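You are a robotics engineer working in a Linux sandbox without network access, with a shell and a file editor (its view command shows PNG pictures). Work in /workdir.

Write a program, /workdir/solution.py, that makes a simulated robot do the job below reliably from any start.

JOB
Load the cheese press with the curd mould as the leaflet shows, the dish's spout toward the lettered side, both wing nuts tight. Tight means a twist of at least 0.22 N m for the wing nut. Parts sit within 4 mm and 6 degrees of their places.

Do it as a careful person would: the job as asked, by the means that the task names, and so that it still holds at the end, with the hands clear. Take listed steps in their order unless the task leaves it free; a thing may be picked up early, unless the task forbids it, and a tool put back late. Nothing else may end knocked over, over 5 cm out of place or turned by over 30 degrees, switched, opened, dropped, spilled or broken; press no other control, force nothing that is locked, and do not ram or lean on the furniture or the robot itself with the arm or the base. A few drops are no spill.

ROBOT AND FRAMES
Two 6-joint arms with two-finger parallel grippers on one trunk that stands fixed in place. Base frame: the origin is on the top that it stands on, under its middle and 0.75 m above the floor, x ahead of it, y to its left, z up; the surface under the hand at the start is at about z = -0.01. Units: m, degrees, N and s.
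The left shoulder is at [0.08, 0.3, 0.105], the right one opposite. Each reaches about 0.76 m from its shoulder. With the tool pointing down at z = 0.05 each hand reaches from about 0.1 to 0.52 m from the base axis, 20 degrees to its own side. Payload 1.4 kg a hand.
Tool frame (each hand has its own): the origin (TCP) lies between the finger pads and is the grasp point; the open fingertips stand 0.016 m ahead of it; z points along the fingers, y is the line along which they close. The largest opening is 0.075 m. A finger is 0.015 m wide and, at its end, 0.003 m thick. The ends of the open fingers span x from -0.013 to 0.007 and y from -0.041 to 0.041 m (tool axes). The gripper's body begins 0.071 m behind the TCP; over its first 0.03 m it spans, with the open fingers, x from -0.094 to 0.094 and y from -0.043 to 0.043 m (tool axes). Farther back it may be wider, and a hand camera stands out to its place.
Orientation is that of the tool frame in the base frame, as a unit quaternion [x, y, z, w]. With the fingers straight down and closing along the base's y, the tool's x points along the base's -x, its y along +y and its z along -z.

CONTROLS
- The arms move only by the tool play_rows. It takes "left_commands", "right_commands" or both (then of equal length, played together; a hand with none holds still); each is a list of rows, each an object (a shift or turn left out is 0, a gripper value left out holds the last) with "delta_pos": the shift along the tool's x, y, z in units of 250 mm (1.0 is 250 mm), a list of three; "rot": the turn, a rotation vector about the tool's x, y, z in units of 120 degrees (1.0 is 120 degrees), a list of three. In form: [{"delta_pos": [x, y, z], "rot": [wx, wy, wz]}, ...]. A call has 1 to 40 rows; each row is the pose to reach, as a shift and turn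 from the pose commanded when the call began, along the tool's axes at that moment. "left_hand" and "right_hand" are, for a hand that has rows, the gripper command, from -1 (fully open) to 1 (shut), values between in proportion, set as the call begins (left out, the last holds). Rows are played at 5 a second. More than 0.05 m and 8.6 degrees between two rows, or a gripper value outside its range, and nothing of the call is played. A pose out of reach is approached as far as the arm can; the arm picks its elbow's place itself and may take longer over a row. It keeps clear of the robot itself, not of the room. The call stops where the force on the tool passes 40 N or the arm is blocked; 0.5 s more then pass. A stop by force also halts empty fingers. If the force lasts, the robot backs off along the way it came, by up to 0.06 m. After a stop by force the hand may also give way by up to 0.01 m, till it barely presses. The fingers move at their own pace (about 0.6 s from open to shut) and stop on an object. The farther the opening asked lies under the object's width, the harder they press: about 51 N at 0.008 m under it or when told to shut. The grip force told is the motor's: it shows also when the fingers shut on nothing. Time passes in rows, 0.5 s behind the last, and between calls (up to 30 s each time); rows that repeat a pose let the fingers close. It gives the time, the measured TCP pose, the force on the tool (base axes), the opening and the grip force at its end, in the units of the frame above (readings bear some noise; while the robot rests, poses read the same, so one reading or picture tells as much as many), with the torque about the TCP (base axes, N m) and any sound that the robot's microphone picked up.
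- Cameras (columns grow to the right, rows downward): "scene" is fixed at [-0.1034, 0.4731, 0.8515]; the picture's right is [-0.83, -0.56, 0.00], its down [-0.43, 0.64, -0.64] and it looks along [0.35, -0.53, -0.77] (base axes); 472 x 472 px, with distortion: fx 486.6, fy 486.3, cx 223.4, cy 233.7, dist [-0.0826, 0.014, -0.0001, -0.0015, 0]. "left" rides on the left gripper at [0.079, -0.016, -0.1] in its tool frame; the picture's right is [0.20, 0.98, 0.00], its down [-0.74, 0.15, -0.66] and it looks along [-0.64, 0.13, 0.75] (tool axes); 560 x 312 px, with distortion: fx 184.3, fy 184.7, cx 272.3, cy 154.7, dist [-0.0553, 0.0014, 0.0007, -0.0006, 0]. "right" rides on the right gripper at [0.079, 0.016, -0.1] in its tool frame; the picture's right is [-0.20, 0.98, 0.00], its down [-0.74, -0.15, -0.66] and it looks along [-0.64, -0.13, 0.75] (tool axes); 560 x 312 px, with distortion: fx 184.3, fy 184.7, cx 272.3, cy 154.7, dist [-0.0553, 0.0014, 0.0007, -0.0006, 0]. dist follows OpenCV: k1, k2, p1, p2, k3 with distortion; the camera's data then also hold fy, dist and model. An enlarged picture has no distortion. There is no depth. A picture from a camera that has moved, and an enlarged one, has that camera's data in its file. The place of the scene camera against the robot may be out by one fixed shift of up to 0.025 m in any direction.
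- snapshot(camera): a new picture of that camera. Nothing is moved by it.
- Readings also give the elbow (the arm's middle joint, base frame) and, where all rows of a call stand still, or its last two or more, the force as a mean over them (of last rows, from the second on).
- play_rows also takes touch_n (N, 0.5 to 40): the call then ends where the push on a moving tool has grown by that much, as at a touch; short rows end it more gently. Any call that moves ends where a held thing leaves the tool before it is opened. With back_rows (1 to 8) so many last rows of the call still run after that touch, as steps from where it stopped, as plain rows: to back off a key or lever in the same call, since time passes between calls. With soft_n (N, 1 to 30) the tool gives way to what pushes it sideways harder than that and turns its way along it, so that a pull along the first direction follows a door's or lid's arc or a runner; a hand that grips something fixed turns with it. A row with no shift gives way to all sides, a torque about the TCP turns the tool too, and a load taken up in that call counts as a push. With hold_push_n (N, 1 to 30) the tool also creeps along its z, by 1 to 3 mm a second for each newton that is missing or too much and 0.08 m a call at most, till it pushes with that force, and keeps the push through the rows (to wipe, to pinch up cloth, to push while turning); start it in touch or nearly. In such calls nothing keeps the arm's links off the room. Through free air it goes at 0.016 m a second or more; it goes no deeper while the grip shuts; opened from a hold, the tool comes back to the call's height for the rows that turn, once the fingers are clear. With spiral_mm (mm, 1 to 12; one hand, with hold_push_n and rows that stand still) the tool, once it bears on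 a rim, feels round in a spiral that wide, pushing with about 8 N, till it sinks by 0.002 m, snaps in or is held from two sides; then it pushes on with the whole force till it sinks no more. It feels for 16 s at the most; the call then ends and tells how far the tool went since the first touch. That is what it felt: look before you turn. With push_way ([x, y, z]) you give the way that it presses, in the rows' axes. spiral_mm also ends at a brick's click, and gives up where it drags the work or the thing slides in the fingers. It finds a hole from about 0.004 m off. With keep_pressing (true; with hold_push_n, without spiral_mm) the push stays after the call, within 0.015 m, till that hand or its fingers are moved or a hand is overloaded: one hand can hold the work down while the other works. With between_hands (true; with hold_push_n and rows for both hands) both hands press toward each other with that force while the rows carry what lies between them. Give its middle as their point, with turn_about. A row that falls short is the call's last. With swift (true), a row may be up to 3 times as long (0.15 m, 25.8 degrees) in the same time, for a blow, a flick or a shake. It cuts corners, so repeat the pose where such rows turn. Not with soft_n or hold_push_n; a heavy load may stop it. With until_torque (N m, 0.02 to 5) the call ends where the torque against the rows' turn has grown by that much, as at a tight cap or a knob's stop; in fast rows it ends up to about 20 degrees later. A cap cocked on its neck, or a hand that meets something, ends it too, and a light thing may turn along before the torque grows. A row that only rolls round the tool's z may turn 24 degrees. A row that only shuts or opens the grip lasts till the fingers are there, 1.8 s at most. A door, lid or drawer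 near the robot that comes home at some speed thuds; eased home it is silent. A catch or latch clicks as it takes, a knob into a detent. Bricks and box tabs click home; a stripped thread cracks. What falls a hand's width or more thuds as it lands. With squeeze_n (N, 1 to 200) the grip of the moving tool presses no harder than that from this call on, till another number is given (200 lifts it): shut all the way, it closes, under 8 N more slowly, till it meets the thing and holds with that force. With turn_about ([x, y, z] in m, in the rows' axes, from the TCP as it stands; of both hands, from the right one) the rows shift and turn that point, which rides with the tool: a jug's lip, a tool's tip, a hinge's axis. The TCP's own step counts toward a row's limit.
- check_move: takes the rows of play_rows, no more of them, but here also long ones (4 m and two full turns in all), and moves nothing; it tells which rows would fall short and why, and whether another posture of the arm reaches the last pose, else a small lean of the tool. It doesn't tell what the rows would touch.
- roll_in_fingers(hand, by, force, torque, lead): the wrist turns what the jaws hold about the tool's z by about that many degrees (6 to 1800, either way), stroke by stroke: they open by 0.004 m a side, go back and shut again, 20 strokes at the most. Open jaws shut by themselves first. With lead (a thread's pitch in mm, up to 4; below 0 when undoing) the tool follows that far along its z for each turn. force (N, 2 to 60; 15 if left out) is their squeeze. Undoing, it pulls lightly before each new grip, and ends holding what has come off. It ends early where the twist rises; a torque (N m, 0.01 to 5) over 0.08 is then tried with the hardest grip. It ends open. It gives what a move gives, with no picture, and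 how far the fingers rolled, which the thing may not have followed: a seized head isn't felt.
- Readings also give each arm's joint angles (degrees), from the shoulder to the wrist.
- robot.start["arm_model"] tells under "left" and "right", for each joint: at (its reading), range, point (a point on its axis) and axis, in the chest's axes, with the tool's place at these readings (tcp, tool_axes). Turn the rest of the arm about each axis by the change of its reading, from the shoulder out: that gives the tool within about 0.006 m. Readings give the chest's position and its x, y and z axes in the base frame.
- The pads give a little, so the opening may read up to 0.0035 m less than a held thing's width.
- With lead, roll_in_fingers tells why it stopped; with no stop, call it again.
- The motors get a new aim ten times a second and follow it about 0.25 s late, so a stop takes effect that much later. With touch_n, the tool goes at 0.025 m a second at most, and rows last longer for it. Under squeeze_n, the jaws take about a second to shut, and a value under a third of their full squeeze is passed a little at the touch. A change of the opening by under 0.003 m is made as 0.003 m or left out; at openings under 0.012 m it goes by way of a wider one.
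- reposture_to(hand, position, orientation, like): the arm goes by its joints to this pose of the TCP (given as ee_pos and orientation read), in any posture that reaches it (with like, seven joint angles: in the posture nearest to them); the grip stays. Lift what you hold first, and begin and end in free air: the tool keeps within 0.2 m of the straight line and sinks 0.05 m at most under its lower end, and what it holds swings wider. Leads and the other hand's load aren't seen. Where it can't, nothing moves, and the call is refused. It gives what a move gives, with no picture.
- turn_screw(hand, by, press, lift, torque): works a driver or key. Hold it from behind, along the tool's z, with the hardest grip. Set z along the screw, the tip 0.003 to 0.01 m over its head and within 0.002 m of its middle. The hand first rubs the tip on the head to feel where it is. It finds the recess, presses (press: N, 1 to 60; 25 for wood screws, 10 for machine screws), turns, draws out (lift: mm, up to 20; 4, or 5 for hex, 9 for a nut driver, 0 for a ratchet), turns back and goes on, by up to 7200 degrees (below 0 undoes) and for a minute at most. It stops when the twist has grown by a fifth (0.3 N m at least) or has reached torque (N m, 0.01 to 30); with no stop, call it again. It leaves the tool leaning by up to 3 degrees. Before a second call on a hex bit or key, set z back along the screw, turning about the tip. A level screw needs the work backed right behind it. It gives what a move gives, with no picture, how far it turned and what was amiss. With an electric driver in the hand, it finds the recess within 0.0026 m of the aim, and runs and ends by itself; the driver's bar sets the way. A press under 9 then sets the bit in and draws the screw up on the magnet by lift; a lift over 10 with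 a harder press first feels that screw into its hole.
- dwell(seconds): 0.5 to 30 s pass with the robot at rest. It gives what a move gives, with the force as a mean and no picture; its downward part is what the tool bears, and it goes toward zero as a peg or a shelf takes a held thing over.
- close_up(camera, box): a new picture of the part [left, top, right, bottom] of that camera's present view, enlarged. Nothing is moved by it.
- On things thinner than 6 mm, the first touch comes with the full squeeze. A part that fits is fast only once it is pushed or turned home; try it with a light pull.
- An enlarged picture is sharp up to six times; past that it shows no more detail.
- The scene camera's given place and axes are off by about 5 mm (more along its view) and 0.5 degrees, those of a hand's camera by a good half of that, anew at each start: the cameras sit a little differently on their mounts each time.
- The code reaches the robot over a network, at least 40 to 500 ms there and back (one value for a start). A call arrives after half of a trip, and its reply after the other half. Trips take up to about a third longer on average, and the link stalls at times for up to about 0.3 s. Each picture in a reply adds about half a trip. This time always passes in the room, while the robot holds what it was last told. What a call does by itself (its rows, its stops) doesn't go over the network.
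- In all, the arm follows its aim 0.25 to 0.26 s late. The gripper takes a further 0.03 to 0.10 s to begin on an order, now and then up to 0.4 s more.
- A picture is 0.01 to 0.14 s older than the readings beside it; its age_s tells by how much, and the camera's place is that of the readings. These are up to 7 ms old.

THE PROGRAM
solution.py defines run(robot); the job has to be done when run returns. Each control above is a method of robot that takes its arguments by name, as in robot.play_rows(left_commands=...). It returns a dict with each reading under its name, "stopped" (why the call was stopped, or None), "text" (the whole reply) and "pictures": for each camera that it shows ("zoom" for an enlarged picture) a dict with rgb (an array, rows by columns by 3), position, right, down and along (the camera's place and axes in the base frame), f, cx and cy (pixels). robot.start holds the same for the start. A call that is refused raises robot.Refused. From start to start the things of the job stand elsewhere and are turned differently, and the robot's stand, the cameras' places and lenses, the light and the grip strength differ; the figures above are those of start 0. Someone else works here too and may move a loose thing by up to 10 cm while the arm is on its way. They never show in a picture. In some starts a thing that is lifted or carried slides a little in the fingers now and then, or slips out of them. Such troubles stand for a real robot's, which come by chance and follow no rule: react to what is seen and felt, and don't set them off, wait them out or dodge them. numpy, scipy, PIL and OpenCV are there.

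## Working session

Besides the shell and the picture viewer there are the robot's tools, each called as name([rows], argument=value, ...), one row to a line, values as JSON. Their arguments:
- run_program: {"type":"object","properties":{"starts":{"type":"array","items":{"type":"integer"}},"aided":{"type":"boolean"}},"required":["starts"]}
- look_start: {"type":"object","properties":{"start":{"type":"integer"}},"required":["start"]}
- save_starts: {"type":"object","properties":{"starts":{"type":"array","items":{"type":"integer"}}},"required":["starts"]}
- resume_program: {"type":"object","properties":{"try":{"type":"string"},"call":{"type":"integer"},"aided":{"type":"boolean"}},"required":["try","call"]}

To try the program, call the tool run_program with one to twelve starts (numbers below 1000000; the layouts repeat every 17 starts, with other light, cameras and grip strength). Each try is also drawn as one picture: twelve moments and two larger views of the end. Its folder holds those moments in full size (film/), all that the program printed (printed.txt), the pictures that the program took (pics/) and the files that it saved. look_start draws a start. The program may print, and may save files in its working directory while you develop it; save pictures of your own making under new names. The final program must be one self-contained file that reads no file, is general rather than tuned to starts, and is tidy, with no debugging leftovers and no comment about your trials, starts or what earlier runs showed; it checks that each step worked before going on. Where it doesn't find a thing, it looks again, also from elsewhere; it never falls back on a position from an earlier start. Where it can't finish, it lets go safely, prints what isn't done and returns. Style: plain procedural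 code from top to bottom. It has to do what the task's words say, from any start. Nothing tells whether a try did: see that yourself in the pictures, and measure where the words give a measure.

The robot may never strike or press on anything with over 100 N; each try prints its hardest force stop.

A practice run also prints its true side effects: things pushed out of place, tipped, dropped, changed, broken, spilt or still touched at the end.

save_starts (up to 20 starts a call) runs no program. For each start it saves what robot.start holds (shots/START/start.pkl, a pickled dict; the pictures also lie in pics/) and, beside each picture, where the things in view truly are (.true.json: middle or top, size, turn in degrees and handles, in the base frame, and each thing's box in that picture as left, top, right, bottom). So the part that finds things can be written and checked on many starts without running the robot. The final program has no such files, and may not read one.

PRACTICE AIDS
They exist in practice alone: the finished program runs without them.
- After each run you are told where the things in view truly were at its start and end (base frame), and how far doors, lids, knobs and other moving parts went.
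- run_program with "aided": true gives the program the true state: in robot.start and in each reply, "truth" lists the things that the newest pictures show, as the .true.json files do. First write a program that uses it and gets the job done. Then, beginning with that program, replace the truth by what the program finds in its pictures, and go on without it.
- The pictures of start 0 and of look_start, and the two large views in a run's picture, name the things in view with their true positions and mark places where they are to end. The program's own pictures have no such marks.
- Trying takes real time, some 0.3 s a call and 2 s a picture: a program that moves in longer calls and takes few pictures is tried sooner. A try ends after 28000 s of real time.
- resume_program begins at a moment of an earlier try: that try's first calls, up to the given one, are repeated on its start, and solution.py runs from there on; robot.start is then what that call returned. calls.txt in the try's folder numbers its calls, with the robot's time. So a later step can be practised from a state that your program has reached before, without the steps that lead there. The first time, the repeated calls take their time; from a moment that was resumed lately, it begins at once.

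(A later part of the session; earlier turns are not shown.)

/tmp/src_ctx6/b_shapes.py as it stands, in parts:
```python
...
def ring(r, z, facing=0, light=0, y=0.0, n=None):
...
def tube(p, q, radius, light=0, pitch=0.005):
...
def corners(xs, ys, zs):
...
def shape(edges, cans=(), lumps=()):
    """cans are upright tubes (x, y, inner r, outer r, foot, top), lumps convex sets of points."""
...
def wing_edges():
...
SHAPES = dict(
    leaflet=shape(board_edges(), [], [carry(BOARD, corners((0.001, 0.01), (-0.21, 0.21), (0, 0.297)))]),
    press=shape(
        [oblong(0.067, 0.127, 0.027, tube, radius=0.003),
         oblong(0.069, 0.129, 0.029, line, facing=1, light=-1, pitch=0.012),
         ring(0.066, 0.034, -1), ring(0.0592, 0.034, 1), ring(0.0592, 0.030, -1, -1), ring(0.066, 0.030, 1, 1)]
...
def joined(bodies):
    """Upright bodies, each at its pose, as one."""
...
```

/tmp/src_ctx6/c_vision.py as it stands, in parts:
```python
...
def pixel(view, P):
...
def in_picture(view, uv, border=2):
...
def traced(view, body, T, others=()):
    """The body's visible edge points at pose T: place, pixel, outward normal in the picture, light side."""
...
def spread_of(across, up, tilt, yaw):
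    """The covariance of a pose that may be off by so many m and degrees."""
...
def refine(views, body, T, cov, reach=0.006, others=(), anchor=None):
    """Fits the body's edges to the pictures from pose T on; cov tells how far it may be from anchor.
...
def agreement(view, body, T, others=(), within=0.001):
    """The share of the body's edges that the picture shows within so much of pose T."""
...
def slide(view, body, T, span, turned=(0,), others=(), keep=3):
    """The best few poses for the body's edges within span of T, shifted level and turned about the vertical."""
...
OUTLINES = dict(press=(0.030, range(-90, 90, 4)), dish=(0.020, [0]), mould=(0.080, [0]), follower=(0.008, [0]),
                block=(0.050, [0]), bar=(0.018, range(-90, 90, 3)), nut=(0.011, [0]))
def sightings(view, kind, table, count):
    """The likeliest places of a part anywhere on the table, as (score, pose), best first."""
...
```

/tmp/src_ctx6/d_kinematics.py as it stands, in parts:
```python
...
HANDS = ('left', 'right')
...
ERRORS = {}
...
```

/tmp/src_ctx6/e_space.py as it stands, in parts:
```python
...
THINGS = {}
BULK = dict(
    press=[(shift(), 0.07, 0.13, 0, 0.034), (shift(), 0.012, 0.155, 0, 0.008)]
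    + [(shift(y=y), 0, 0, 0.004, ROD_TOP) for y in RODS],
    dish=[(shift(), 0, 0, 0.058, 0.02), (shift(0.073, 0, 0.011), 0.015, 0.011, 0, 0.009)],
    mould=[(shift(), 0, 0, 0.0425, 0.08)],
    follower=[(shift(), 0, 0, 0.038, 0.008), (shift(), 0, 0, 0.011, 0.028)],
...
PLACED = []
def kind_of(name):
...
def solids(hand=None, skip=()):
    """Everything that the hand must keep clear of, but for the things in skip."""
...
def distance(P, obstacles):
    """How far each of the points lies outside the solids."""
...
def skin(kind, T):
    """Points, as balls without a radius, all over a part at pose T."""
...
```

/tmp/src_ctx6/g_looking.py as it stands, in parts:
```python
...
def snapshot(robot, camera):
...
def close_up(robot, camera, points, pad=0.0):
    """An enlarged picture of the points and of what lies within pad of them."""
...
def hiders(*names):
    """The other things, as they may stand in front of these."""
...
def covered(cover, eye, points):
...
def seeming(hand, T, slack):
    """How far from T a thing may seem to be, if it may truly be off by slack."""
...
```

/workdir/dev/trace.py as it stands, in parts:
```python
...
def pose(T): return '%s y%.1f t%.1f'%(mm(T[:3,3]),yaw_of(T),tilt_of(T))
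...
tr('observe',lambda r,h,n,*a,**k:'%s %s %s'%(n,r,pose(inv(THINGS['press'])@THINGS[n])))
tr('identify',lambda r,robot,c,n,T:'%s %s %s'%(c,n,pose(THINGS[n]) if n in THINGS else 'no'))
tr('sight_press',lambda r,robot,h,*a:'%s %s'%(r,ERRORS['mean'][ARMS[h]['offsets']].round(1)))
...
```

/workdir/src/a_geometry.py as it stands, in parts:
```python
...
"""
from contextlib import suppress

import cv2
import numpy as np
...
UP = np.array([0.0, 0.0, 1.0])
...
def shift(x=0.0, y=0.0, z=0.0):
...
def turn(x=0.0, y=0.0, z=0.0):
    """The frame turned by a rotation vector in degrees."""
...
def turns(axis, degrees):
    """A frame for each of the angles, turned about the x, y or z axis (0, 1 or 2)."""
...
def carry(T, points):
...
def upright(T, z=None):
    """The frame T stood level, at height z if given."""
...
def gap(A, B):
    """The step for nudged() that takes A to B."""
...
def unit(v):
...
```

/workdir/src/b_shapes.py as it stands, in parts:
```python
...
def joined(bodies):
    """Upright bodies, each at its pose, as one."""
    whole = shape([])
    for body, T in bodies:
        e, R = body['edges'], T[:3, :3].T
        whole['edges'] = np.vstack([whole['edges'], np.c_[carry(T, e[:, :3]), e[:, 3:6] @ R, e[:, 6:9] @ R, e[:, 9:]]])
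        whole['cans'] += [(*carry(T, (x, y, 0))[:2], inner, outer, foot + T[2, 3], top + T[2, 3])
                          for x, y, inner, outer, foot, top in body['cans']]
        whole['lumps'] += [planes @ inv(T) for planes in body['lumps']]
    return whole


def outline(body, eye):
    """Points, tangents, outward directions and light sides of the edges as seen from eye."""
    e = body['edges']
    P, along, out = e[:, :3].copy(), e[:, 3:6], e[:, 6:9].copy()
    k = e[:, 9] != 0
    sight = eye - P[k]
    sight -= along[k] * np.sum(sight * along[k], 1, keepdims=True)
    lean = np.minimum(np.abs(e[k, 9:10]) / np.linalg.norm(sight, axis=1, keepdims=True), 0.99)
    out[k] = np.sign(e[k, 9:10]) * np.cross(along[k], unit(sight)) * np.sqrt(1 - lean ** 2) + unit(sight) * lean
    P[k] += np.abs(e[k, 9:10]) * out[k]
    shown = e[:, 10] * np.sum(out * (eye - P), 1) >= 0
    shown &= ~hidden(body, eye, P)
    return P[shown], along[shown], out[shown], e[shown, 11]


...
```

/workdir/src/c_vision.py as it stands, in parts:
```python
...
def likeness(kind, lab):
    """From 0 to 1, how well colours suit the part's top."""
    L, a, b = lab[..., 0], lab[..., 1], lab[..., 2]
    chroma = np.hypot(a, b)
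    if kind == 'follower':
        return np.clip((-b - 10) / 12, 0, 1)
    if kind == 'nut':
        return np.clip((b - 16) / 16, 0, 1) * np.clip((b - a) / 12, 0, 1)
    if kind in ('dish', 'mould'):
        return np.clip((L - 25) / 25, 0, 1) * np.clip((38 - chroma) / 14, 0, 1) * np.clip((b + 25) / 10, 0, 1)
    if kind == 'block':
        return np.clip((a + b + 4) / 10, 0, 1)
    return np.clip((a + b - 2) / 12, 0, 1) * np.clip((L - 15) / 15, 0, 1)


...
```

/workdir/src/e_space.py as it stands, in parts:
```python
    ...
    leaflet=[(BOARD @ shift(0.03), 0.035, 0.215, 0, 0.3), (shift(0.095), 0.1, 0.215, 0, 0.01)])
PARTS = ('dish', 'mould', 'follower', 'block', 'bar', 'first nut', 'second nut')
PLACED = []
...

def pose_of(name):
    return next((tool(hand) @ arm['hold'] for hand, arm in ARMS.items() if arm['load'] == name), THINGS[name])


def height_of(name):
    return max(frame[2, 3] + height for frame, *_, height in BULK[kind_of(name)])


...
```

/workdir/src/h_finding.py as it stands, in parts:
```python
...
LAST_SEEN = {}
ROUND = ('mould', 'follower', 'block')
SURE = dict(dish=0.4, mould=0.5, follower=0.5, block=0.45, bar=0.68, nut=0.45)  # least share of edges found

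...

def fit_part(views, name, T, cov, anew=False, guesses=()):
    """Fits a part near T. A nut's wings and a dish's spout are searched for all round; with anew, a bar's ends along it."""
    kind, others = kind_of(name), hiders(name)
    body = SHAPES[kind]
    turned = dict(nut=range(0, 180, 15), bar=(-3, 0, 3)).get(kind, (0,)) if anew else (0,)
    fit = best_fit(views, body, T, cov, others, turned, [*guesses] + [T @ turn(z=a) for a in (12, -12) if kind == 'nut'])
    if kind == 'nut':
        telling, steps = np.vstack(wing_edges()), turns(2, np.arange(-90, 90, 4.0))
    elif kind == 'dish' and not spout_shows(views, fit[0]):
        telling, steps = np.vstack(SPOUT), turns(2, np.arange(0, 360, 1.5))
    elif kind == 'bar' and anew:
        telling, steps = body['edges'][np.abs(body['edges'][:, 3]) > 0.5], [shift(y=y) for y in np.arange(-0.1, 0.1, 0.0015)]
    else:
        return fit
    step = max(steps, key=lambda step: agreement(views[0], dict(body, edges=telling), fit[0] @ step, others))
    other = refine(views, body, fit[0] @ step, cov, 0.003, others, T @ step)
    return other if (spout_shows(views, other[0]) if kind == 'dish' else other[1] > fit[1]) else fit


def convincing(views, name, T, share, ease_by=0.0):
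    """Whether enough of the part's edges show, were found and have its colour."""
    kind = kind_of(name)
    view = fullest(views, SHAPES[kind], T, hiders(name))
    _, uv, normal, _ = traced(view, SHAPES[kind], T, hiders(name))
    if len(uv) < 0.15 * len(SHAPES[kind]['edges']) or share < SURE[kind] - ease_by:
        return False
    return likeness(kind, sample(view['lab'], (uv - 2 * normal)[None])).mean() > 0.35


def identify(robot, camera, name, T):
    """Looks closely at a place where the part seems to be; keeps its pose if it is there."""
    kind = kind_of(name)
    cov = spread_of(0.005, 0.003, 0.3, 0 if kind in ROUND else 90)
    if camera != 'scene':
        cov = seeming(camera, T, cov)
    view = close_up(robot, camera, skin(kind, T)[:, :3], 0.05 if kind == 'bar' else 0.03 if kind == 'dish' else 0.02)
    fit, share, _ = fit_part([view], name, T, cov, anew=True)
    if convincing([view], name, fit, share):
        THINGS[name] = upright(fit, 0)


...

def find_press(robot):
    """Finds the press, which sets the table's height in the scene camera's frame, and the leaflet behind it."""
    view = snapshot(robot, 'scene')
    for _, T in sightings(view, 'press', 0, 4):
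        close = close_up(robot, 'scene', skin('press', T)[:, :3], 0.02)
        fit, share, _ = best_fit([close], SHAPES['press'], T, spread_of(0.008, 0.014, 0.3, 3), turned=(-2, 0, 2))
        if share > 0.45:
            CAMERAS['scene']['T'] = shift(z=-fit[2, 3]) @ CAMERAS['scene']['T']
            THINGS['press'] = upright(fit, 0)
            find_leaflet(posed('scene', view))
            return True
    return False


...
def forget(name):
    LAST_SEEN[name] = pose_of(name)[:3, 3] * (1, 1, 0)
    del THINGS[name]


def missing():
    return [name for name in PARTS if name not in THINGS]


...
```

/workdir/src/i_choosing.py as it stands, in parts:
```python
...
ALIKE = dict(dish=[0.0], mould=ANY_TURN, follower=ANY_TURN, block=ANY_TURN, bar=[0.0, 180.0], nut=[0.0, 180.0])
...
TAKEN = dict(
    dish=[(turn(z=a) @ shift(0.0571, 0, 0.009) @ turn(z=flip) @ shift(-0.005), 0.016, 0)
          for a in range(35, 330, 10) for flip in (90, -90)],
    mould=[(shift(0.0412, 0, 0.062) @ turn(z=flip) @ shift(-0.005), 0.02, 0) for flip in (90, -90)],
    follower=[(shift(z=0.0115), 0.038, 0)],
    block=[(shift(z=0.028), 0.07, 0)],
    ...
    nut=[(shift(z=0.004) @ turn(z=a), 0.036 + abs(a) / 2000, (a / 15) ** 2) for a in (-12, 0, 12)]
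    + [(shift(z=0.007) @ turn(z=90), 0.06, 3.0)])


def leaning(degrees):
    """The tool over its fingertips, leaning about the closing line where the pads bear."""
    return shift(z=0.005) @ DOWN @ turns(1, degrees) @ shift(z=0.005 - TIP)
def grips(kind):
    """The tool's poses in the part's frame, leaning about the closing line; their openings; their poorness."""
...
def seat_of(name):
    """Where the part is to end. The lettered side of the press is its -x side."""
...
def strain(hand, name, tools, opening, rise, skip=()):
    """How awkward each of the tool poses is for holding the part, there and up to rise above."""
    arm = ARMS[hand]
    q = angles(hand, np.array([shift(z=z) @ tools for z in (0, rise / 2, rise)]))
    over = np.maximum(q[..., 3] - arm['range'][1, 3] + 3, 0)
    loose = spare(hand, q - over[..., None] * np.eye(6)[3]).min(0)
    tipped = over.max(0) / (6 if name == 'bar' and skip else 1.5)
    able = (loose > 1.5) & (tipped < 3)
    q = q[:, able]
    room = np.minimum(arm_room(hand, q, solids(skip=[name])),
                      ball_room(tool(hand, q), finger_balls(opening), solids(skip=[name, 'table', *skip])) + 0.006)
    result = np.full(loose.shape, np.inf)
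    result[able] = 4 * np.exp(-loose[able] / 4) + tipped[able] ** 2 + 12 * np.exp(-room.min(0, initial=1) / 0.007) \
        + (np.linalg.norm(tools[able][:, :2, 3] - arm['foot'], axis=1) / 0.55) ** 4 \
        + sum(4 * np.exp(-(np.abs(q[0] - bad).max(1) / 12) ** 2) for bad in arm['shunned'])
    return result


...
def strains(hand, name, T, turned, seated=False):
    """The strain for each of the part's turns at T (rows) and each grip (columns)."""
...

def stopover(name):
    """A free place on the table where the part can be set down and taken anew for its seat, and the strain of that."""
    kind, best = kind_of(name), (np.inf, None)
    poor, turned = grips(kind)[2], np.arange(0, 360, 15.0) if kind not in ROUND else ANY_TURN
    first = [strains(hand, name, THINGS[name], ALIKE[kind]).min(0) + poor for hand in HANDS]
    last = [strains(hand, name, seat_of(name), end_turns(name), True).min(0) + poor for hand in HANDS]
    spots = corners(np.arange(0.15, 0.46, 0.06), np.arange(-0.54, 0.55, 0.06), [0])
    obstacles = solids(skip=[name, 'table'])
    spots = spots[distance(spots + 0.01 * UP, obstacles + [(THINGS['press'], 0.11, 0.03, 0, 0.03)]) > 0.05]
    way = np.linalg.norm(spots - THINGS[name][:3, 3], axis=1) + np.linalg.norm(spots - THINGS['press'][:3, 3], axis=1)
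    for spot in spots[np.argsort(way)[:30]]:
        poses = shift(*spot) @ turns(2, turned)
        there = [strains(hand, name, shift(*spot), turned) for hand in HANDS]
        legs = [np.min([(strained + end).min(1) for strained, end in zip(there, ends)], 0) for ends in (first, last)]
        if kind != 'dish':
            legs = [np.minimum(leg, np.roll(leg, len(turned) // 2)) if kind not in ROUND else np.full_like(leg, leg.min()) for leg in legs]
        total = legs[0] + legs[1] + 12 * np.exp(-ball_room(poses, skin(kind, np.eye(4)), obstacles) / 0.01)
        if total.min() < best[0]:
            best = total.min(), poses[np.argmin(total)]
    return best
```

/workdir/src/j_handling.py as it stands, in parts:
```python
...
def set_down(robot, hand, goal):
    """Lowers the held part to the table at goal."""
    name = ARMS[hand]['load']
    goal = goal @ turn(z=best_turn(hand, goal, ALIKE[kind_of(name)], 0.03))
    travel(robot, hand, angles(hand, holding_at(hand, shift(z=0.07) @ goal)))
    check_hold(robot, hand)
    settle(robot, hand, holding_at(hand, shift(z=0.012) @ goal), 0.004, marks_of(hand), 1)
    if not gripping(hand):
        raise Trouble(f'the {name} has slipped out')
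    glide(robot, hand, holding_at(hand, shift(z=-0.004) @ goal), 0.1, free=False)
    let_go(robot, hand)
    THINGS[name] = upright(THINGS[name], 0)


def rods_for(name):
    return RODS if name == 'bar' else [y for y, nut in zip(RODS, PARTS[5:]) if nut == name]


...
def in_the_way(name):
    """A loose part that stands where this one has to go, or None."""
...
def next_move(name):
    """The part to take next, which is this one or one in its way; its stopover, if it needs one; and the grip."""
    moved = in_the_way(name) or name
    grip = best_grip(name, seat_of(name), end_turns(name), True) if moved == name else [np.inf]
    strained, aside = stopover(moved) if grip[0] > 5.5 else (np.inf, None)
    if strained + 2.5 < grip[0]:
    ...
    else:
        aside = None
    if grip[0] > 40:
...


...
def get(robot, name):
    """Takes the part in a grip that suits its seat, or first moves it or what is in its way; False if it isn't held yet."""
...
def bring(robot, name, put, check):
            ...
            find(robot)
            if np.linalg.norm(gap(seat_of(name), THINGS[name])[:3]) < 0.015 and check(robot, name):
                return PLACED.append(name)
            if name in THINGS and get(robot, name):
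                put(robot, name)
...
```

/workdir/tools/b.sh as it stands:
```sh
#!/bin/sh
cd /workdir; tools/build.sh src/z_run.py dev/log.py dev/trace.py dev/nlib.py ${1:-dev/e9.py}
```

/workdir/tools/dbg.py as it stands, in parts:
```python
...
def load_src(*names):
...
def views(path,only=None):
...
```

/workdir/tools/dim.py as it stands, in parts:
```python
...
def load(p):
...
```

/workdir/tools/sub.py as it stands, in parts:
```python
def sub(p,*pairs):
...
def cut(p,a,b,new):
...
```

View /tmp/a.png

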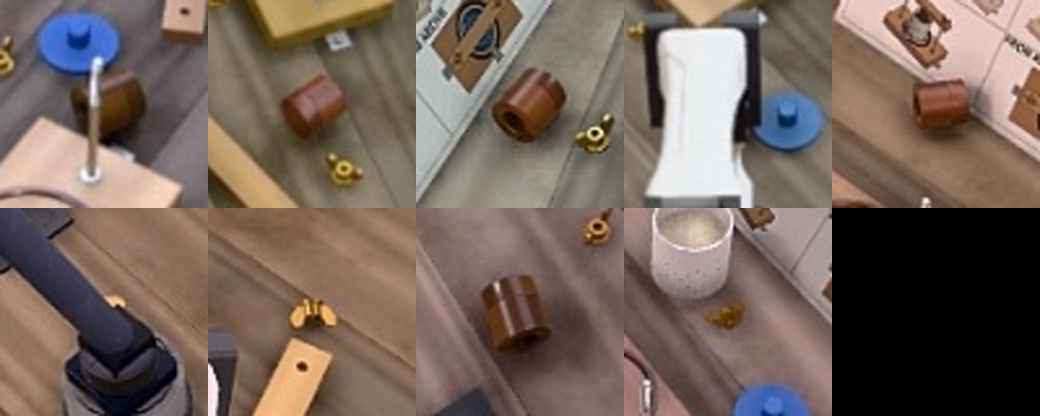

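```bash
cd /workdir && python3 - <<'E'
import sys;sys.path.insert(0,'tools')
from sub import *
sub('src/b_shapes.py',
('''    """Upright bodies, each at its pose, as one."""''','''    """Bodies, each at its pose, as one; those with cans have to stand upright."""'''),
('''def outline(body, eye):''','''def toppled(kind, edges, T):
    """A part's shape with these edges, fallen over to pose T."""
    cans = [np.vstack([ring(radius, z, n=16)[:, :3] for z in ends]) for _, _, _, radius, *ends in SHAPES[kind]['cans']]
    body = shape(edges, lumps=cans)
    return joined([(dict(body, lumps=body['lumps'] + SHAPES[kind]['lumps']), T)])


# A part that has fallen over counts as a kind of its own, with a level frame on the table. A turn about -y raises it.
FALLEN = {'block-lying': shift(-0.025, 0, 0.024) @ turn(y=90), 'block-upturned': shift(z=0.05) @ turn(y=180),
          'nut-lying': shift(z=0.0048) @ turn(y=112) @ shift(z=-0.015) @ turn(z=90)}
SHAPES['block-upturned'] = SHAPES['block']
SHAPES['block-lying'] = toppled('block', [ring(0.0238, z, n=48) for z in (-0.0001, 0.05)]
                                + [tube((0, 0, 0.002), (0, 0, 0.048), 0.024, pitch=0.003)], FALLEN['block-lying'])
SHAPES['nut-lying'] = toppled('nut', [ring(0.012, z, n=32) for z in (-0.0001, 0.002)] + [ring(0.0042, -0.0001, light=1, n=24)]
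                              + wing_edges(), FALLEN['nut-lying'])


def outline(body, eye):'''))
sub('src/c_vision.py',
('''    L, a, b = lab[..., 0], lab[..., 1], lab[..., 2]
''','''    kind, L, a, b = standing(kind), lab[..., 0], lab[..., 1], lab[..., 2]
'''))
sub('src/e_space.py',
('''PARTS = (''','''BULK.update({kind: [(T @ frame, *sizes) for frame, *sizes in BULK[kind.split('-')[0]]] for kind, T in FALLEN.items()})
PARTS = ('''),
('''def pose_of(name):''','''def standing(name):
    return name.split('-')[0]


def pose_of(name):'''),
('''    return max(frame[2, 3] + height for frame, *_, height in BULK[kind_of(name)])''','''    return skin(kind_of(name), np.eye(4))[:, 2].max()'''))

sub('src/h_finding.py',
("ROUND = ('mould', 'follower', 'block')","ROUND = ('mould', 'follower', 'block', 'block-upturned')"),
('''def fit_part(''','''def bore_shows(view, name, T):
    """Whether a block at pose T has the bore in its foot; None if that end can't be seen."""
    bore = shape([ring(0.012, 0, light=1, n=32)])
    if unit(view['T'][:3, 3] - T[:3, 3]) @ T[:3, 2] > -0.2 or len(traced(view, bore, T, hiders(name))[0]) < 20:
        return None
    return agreement(view, bore, T, hiders(name)) > 0.35


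def fit_part('''),
('''    """Fits a part near T. A nut's wings and a dish's spout are searched for all round; with anew, a bar's ends along it."""''',
'''    """Fits a part near T. Wings, spout and bore are searched for all round; with anew, a bar's ends along it."""'''),
('''    turned = dict(nut=range(0, 180, 15), bar=(-3, 0, 3)).get(kind, (0,)) if anew else (0,)
''','''    turned = SEARCHED.get(kind, (0,)) if anew else (0,)
'''),
('''    else:
        return fit
''','''    elif kind == 'block-lying' and T[2, 3] < 0.01:
        ends = [bore_shows(views[0], name, fit[0] @ turn(z=a) @ FALLEN[kind]) for a in (0, 180)]
        return fit[0] @ turn(z=180 * (ends[0] is False or ends[1] is True)), *fit[1:]
    else:
        return fit
'''),
('''SURE = dict(''','''SEARCHED = {'nut': range(0, 180, 15), 'bar': (-3, 0, 3), 'nut-lying': range(0, 360, 15), 'block-lying': range(0, 180, 15)}
SURE = dict('''),
("share < SURE[kind] - ease_by","share < SURE[standing(kind)] - ease_by"),
('''    LAST_SEEN[name] = pose_of(name)''','''    LAST_SEEN[standing(name)] = pose_of(name)'''),
('''    return [name for name in PARTS if name not in THINGS]''','''    return [name for name in PARTS if name not in map(standing, THINGS)]'''))
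cut('src/h_finding.py','def identify(','def find_press(','''def recognise(view, name, T):
    """Fits the part around T, standing and fallen over; keeps the pose that fits best, if one does."""
    fits = []
    for guise in [name] + [name + '-lying'] * (kind_of(name + '-lying') in FALLEN):
        cov = spread_of(0.005, 0.003, 0.3, 0 if guise in ROUND else 90)
        cov = cov if view['camera'] == 'scene' else seeming(view['camera'], T, cov)
        fit, share, _ = fit_part([view], guise, T, cov, anew=True)
        if convincing([view], guise, fit, share):
            fits.append((share, guise, fit))
    if fits:
        _, guise, fit = max(fits)
        if guise == 'block' and bore_shows(view, name, fit @ FALLEN['block-upturned']):
            guise = 'block-upturned'
        THINGS[guise] = upright(fit, 0)


def rolled(view):
    """The likeliest poses of a block that lies on its side, best first."""
    body, found = SHAPES['block-lying'], []
    middle = LAST_SEEN.get('block', THINGS['press'][:3, 3])
    for spot in corners(*[np.arange(-0.3, 0.31, 0.1)] * 2, [0]) + middle:
        if in_picture(view, pixel(view, spot), -20):
            for T in slide(view, body, shift(*spot), 0.05, SEARCHED['block-lying'], keep=2):
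                fit, share, _ = refine([view], body, T, spread_of(0.003, 0.002, 0.1, 8), 0.004, hiders())
                found += [(share, fit)] * convincing([view], 'block-lying', fit, share, 0.1)
    return sorted(found, key=lambda sighting: -sighting[0])


def seek(robot, camera):
    """Searches the camera's whole picture for the parts that aren't known, and looks closely at the likeliest places."""
    view = snapshot(robot, camera)
    for name, lying in [(name, False) for name in missing()] + [('block', True)]:
        kind, tried = kind_of(name), 0
        for _, T in [] if name not in missing() else rolled(view) if lying else sightings(view, kind, 0, 14):
            middle = carry(T, [(0, 0, OUTLINES[kind][0])])
            if name not in missing() or tried == 3:
                break
            if distance(middle, solids(skip=['table']))[0] > 0.005 and not covered(hiders(name), view['T'][:3, 3], middle)[0]:
                pad = 0.05 if kind == 'bar' else 0.03 if kind == 'dish' else 0.02
                recognise(close_up(robot, camera, skin(kind, T)[:, :3], pad), name, T)
                tried += 1


''')

sub('src/i_choosing.py',
('''    + [(shift(z=0.007) @ turn(z=90), 0.06, 3.0)])
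''','''    + [(shift(z=0.007) @ turn(z=90), 0.06, 3.0)])
TAKEN.update({kind: [(shift(z=z) @ turn(z=a), opening, 0) for a in range(0, 360, step)] for kind, z, opening, step in
              (('block-lying', 0.012, 0.07, 90), ('block-upturned', 0.02, 0.07, 180), ('nut-lying', 0.0005, 0.06, 180))})
ALIKE.update({kind: [0.0] for kind in FALLEN})
'''),
('''    able = (loose > 1.5) & (tipped < 3)
''','''    able = (loose > 1.5) & (tipped < 3) & (np.abs(tools[..., 2, 1]) < 0.5)
'''),
('''def stopover(name):
''','''def free_spots(name):
    """Clear places on the table, those first that lie on the part's way to the press."""
    spots = corners(np.arange(0.15, 0.46, 0.06), np.arange(-0.54, 0.55, 0.06), [0])
    obstacles = solids(skip=[name, 'table']) + [(THINGS['press'], 0.11, 0.03, 0, 0.03)]
    spots = spots[distance(spots + 0.01 * UP, obstacles) > 0.05]
    way = np.linalg.norm(spots - THINGS[name][:3, 3], axis=1) + np.linalg.norm(spots - THINGS['press'][:3, 3], axis=1)
    return spots[np.argsort(way)[:30]]


def raised(name):
    """A pose on the table, turned so far that the fallen part drops onto its foot from it, and the strain of that.

    If no grip allows that where it lies, the pose is one that merely lies better.
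    """
    kind, best = kind_of(name), (np.inf, None)
    G, openings, poor = grips(kind)
    for hand in HANDS:
        taking = strains(hand, name, THINGS[name], [0.0]) + poor
        for spot, angle in product(free_spots(name)[:12], (0, 65, 70, 75, 80)):
            T = turn(y=-angle)
            poses = shift(*spot - skin(kind, T)[:, 2].min() * UP) @ turns(2, np.arange(0, 360, 20.0)) @ T
            total = (strain(hand, name, poses[:, None] @ G, openings[0], 0.03) + taking).min(1) + min(80 - angle, 35) / 4
            if total.min() < best[0]:
                best = total.min(), poses[np.argmin(total)]
    return best


def stopover(name):
'''),
('''    spots = corners(np.arange(0.15, 0.46, 0.06), np.arange(-0.54, 0.55, 0.06), [0])
    obstacles = solids(skip=[name, 'table'])
    spots = spots[distance(spots + 0.01 * UP, obstacles + [(THINGS['press'], 0.11, 0.03, 0, 0.03)]) > 0.05]
    way = np.linalg.norm(spots - THINGS[name][:3, 3], axis=1) + np.linalg.norm(spots - THINGS['press'][:3, 3], axis=1)
    for spot in spots[np.argsort(way)[:30]]:
''','''    obstacles = solids(skip=[name, 'table'])
    for spot in free_spots(name):
'''))
sub('src/a_geometry.py',('from contextlib import suppress\n','from contextlib import suppress\nfrom itertools import product\n'))
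sub('src/j_handling.py',
('''    THINGS[name] = upright(THINGS[name], 0)


def rods_for''','''    THINGS[name] = upright(THINGS[name], 0)
    if kind_of(name) in FALLEN:
        forget(name)


def rods_for'''),
('''    """The part to take next, which is this one or one in its way; its stopover, if it needs one; and the grip."""
    moved = in_the_way(name) or name
''','''    """The part to take next, which is a fallen one, one in this one's way or itself; its stopover or None; and the grip."""
    fallen = next((thing for thing in THINGS if kind_of(thing) in FALLEN), None)
    moved = fallen or in_the_way(name) or name
'''),
("strained, aside = stopover(moved) if grip[0] > 5.5 else (np.inf, None)","strained, aside = raised(moved) if fallen else stopover(moved) if grip[0] > 5.5 else (np.inf, None)"),
('''            if np.linalg.norm(gap(seat_of(name), THINGS[name])[:3]) < 0.015 and check(robot, name):
                return PLACED.append(name)
            if name in THINGS and get(robot, name):''','''            if name in THINGS and np.linalg.norm(gap(seat_of(name), THINGS[name])[:3]) < 0.015 and check(robot, name):
                return PLACED.append(name)
            if not missing() and get(robot, name):'''))
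s=open('dev/trace.py').read()
a=s.index("tr('identify'");b=s.index('\n',a)
s=s[:a]+"tr('recognise',lambda r,v,n,T:'%s %s %s'%(v['camera'],n,[(k,pose(THINGS[k])) for k in THINGS if standing(k)==n]))\ntr('raised',lambda r,n:'%s %.1f %s'%(n,r[0],r[1] is not None and pose(r[1])))\ntr('bore_shows',lambda r,*a:'%s'%r)"+s[b:]
open('dev/trace.py','w').write(s)
E
cat > tools/ev_fallen.py <<'E'
import sys,time;sys.path.insert(0,'/workdir/tools')
from dbg import *
g=load_src();globals().update({k:v for k,v in g.items() if k not in('mm',)});ims=[]
for s in (0,2,4,6,8,12,15):
    V=views(f'/workdir/runs/029_start{s}');d=V[-1];v=d['view']
    S=pickle.load(open(f'/workdir/runs/029_start{s}/state_dropped.pkl','rb'));THINGS.clear()
    for k in S:
        if k!='PLACED': g[k].update(S[k])
    forget('block');t0=time.time();R=rolled(v)
    tr=[np.array(t['centre'][:2])+ERRORS['mean'][:2] for t in d['truth'] if 'block' in t['name']]
    print(s,'%.0fs'%(time.time()-t0),[('%.2f'%a,round(1e3*np.linalg.norm(T[:2,3]-tr[0])) if tr else None) for a,T in R[:4]])
E
python3 tools/ev_fallen.py
```

```text
Traceback (most recent call last):
  File "/workdir/tools/ev_fallen.py", line 9, in <module>
    forget('block');t0=time.time();R=rolled(v)
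                                     ~~~~~~^^^
  File "/workdir/src/h_finding.py", line 78, in rolled
    found += [(share, fit)] * convincing([view], 'block-lying', fit, share, 0.1)
             ~~~~~~~~~~~~~~~^~~~~~~~~~~~~~~~~~~~~~~~~~~~~~~~~~~~~~~~~~~~~~~~~~~~
TypeError: can't multiply sequence by non-int of type 'numpy.bool'
```

```bash
cd /workdir && wc -l src/*.py && cat src/h_finding.py
```

```text
   91 src/a_geometry.py
  173 src/b_shapes.py
  226 src/c_vision.py
  115 src/d_kinematics.py
  198 src/e_space.py
  175 src/f_robot.py
  195 src/g_looking.py
  173 src/h_finding.py
  139 src/i_choosing.py
  371 src/j_handling.py
  204 src/k_screwing.py
   38 src/z_run.py
 2098 total
# ---------------------------------------------------------------- finding things

LAST_SEEN = {}
ROUND = ('mould', 'follower', 'block', 'block-upturned')
SEARCHED = {'nut': range(0, 180, 15), 'bar': (-3, 0, 3), 'nut-lying': range(0, 360, 15), 'block-lying': range(0, 180, 15)}
SURE = dict(dish=0.4, mould=0.5, follower=0.5, block=0.45, bar=0.68, nut=0.45)  # least share of edges found


def spout_shows(views, T):
    spout = dict(SHAPES['dish'], edges=np.vstack(SPOUT))
    return max(agreement(view, spout, T, hiders('dish')) for view in views) > 0.3


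def bore_shows(view, name, T):
    """Whether a block at pose T has the bore in its foot; None if that end can't be seen."""
    bore = shape([ring(0.012, 0, light=1, n=32)])
    if unit(view['T'][:3, 3] - T[:3, 3]) @ T[:3, 2] > -0.2 or len(traced(view, bore, T, hiders(name))[0]) < 20:
        return None
    return agreement(view, bore, T, hiders(name)) > 0.35


def fit_part(views, name, T, cov, anew=False, guesses=()):
    """Fits a part near T. Wings, spout and bore are searched for all round; with anew, a bar's ends along it."""
    kind, others = kind_of(name), hiders(name)
    body = SHAPES[kind]
    turned = SEARCHED.get(kind, (0,)) if anew else (0,)
    fit = best_fit(views, body, T, cov, others, turned, [*guesses] + [T @ turn(z=a) for a in (12, -12) if kind == 'nut'])
    if kind == 'nut':
        telling, steps = np.vstack(wing_edges()), turns(2, np.arange(-90, 90, 4.0))
    elif kind == 'dish' and not spout_shows(views, fit[0]):
        telling, steps = np.vstack(SPOUT), turns(2, np.arange(0, 360, 1.5))
    elif kind == 'bar' and anew:
        telling, steps = body['edges'][np.abs(body['edges'][:, 3]) > 0.5], [shift(y=y) for y in np.arange(-0.1, 0.1, 0.0015)]
    elif kind == 'block-lying' and T[2, 3] < 0.01:
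        ends = [bore_shows(views[0], name, fit[0] @ turn(z=a) @ FALLEN[kind]) for a in (0, 180)]
        return fit[0] @ turn(z=180 * (ends[0] is False or ends[1] is True)), *fit[1:]
    else:
        return fit
    step = max(steps, key=lambda step: agreement(views[0], dict(body, edges=telling), fit[0] @ step, others))
    other = refine(views, body, fit[0] @ step, cov, 0.003, others, T @ step)
    return other if (spout_shows(views, other[0]) if kind == 'dish' else other[1] > fit[1]) else fit


def convincing(views, name, T, share, ease_by=0.0):
    """Whether enough of the part's edges show, were found and have its colour."""
    kind = kind_of(name)
    view = fullest(views, SHAPES[kind], T, hiders(name))
    _, uv, normal, _ = traced(view, SHAPES[kind], T, hiders(name))
    if len(uv) < 0.15 * len(SHAPES[kind]['edges']) or share < SURE[standing(kind)] - ease_by:
        return False
    return likeness(kind, sample(view['lab'], (uv - 2 * normal)[None])).mean() > 0.35


def recognise(view, name, T):
    """Fits the part around T, standing and fallen over; keeps the pose that fits best, if one does."""
    fits = []
    for guise in [name] + [name + '-lying'] * (kind_of(name + '-lying') in FALLEN):
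        cov = spread_of(0.005, 0.003, 0.3, 0 if guise in ROUND else 90)
        cov = cov if view['camera'] == 'scene' else seeming(view['camera'], T, cov)
        fit, share, _ = fit_part([view], guise, T, cov, anew=True)
        if convincing([view], guise, fit, share):
            fits.append((share, guise, fit))
    if fits:
        _, guise, fit = max(fits)
        if guise == 'block' and bore_shows(view, name, fit @ FALLEN['block-upturned']):
            guise = 'block-upturned'
        THINGS[guise] = upright(fit, 0)


def rolled(view):
    """The likeliest poses of a block that lies on its side, best first."""
    body, found = SHAPES['block-lying'], []
    middle = LAST_SEEN.get('block', THINGS['press'][:3, 3])
    for spot in corners(*[np.arange(-0.3, 0.31, 0.1)] * 2, [0]) + middle:
        if in_picture(view, pixel(view, spot), -20):
            for T in slide(view, body, shift(*spot), 0.05, SEARCHED['block-lying'], keep=2):
                fit, share, _ = refine([view], body, T, spread_of(0.003, 0.002, 0.1, 8), 0.004, hiders())
                found += [(share, fit)] * convincing([view], 'block-lying', fit, share, 0.1)
    return sorted(found, key=lambda sighting: -sighting[0])


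def seek(robot, camera):
    """Searches the camera's whole picture for the parts that aren't known, and looks closely at the likeliest places."""
    view = snapshot(robot, camera)
    for name, lying in [(name, False) for name in missing()] + [('block', True)]:
        kind, tried = kind_of(name), 0
        for _, T in [] if name not in missing() else rolled(view) if lying else sightings(view, kind, 0, 14):
            middle = carry(T, [(0, 0, OUTLINES[kind][0])])
            if name not in missing() or tried == 3:
                break
            if distance(middle, solids(skip=['table']))[0] > 0.005 and not covered(hiders(name), view['T'][:3, 3], middle)[0]:
                pad = 0.05 if kind == 'bar' else 0.03 if kind == 'dish' else 0.02
                recognise(close_up(robot, camera, skin(kind, T)[:, :3], pad), name, T)
                tried += 1


def find_press(robot):
    """Finds the press, which sets the table's height in the scene camera's frame, and the leaflet behind it."""
    view = snapshot(robot, 'scene')
    for _, T in sightings(view, 'press', 0, 4):
        close = close_up(robot, 'scene', skin('press', T)[:, :3], 0.02)
        fit, share, _ = best_fit([close], SHAPES['press'], T, spread_of(0.008, 0.014, 0.3, 3), turned=(-2, 0, 2))
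        if share > 0.45:
            CAMERAS['scene']['T'] = shift(z=-fit[2, 3]) @ CAMERAS['scene']['T']
            THINGS['press'] = upright(fit, 0)
            find_leaflet(posed('scene', view))
            return True
    return False


def find_leaflet(view):
    body, behind = SHAPES['leaflet'], shift(0.24) @ THINGS['press']
    fits = [refine([view], body, seed, spread_of(0.02, 0.004, 1, 4), 0.02)
            for seed in slide(view, body, behind, 0.2, range(-20, 21, 4), keep=6)]
    fit, share, _ = max(fits, key=lambda fit: fit[1], default=(None, 0, None))
    if share > 0.5:
        THINGS['leaflet'] = upright(fit, 0)


def bearings_taken(robot, hand):
    """Has the hand look at the press once from above, so that it knows its own errors roughly."""
    arm, tried = ARMS[hand], []
    while not arm['sighted'] and go_look(robot, hand, skin('press', THINGS['press'])[:, :3], (0.26, 0.32, 0.4, 0.5), tried):
        tried.append(arm['q'])
        arm['sighted'] = sight_press(robot, hand) or len(tried) == 3
    arm['sighted'] = True


def forget(name):
    LAST_SEEN[standing(name)] = pose_of(name)[:3, 3] * (1, 1, 0)
    del THINGS[name]


def missing():
    return [name for name in PARTS if name not in map(standing, THINGS)]


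def find(robot):
    """Finds the parts that aren't known: by the scene camera, then by the hands' cameras from place after place."""
    if missing():
        seek(robot, 'scene')
    close = HANDS[int(CAMERAS['scene']['T'][1, 3] < 0)]
    stops = [(hand, np.array([x, y * ARMS[hand]['side'], 0]))
             for x, y in ((0.2, 0.12), (0.3, 0.4), (0.45, 0.12), (0.1, 0.55), (0.06, 0.12), (0.4, 0.62))
             for hand in sorted(HANDS, key=lambda hand: hand != close)]
    near = [LAST_SEEN[name] for name in missing() if name in LAST_SEEN]
    for hand, spot in [(HANDS[int(spot[1] < 0)], spot) for spot in near] + stops:
        if not missing():
            return
        bearings_taken(robot, hand)
        there = go_look(robot, hand, spot[None], (0.27, 0.32))
        for camera in ('scene', hand):
            if there and missing():
                seek(robot, camera)
    if missing():
        raise Trouble(f'the {missing()[0]} is nowhere to be seen')


def survey(robot):
    """Lifts the arms out of the way and finds the press and all parts."""
    for hand, arm in ARMS.items():
        drive(robot, hand, [leaned(hand, shift(z=z) @ tool(hand)) for z in (0.03, 0.06, 0.09, 0.12)], 1.3)
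    for hand, arm in ARMS.items():
        arm['rest'] = resting_place(hand)
        park(robot, hand)
    for hand in HANDS + (None,):
        if find_press(robot):
            return find(robot)
        if hand:
            travel(robot, hand, ARMS[hand]['rest'] * (0.2, 1, 1, 1, 1, 1))
    raise Trouble('the press is nowhere to be seen')
```

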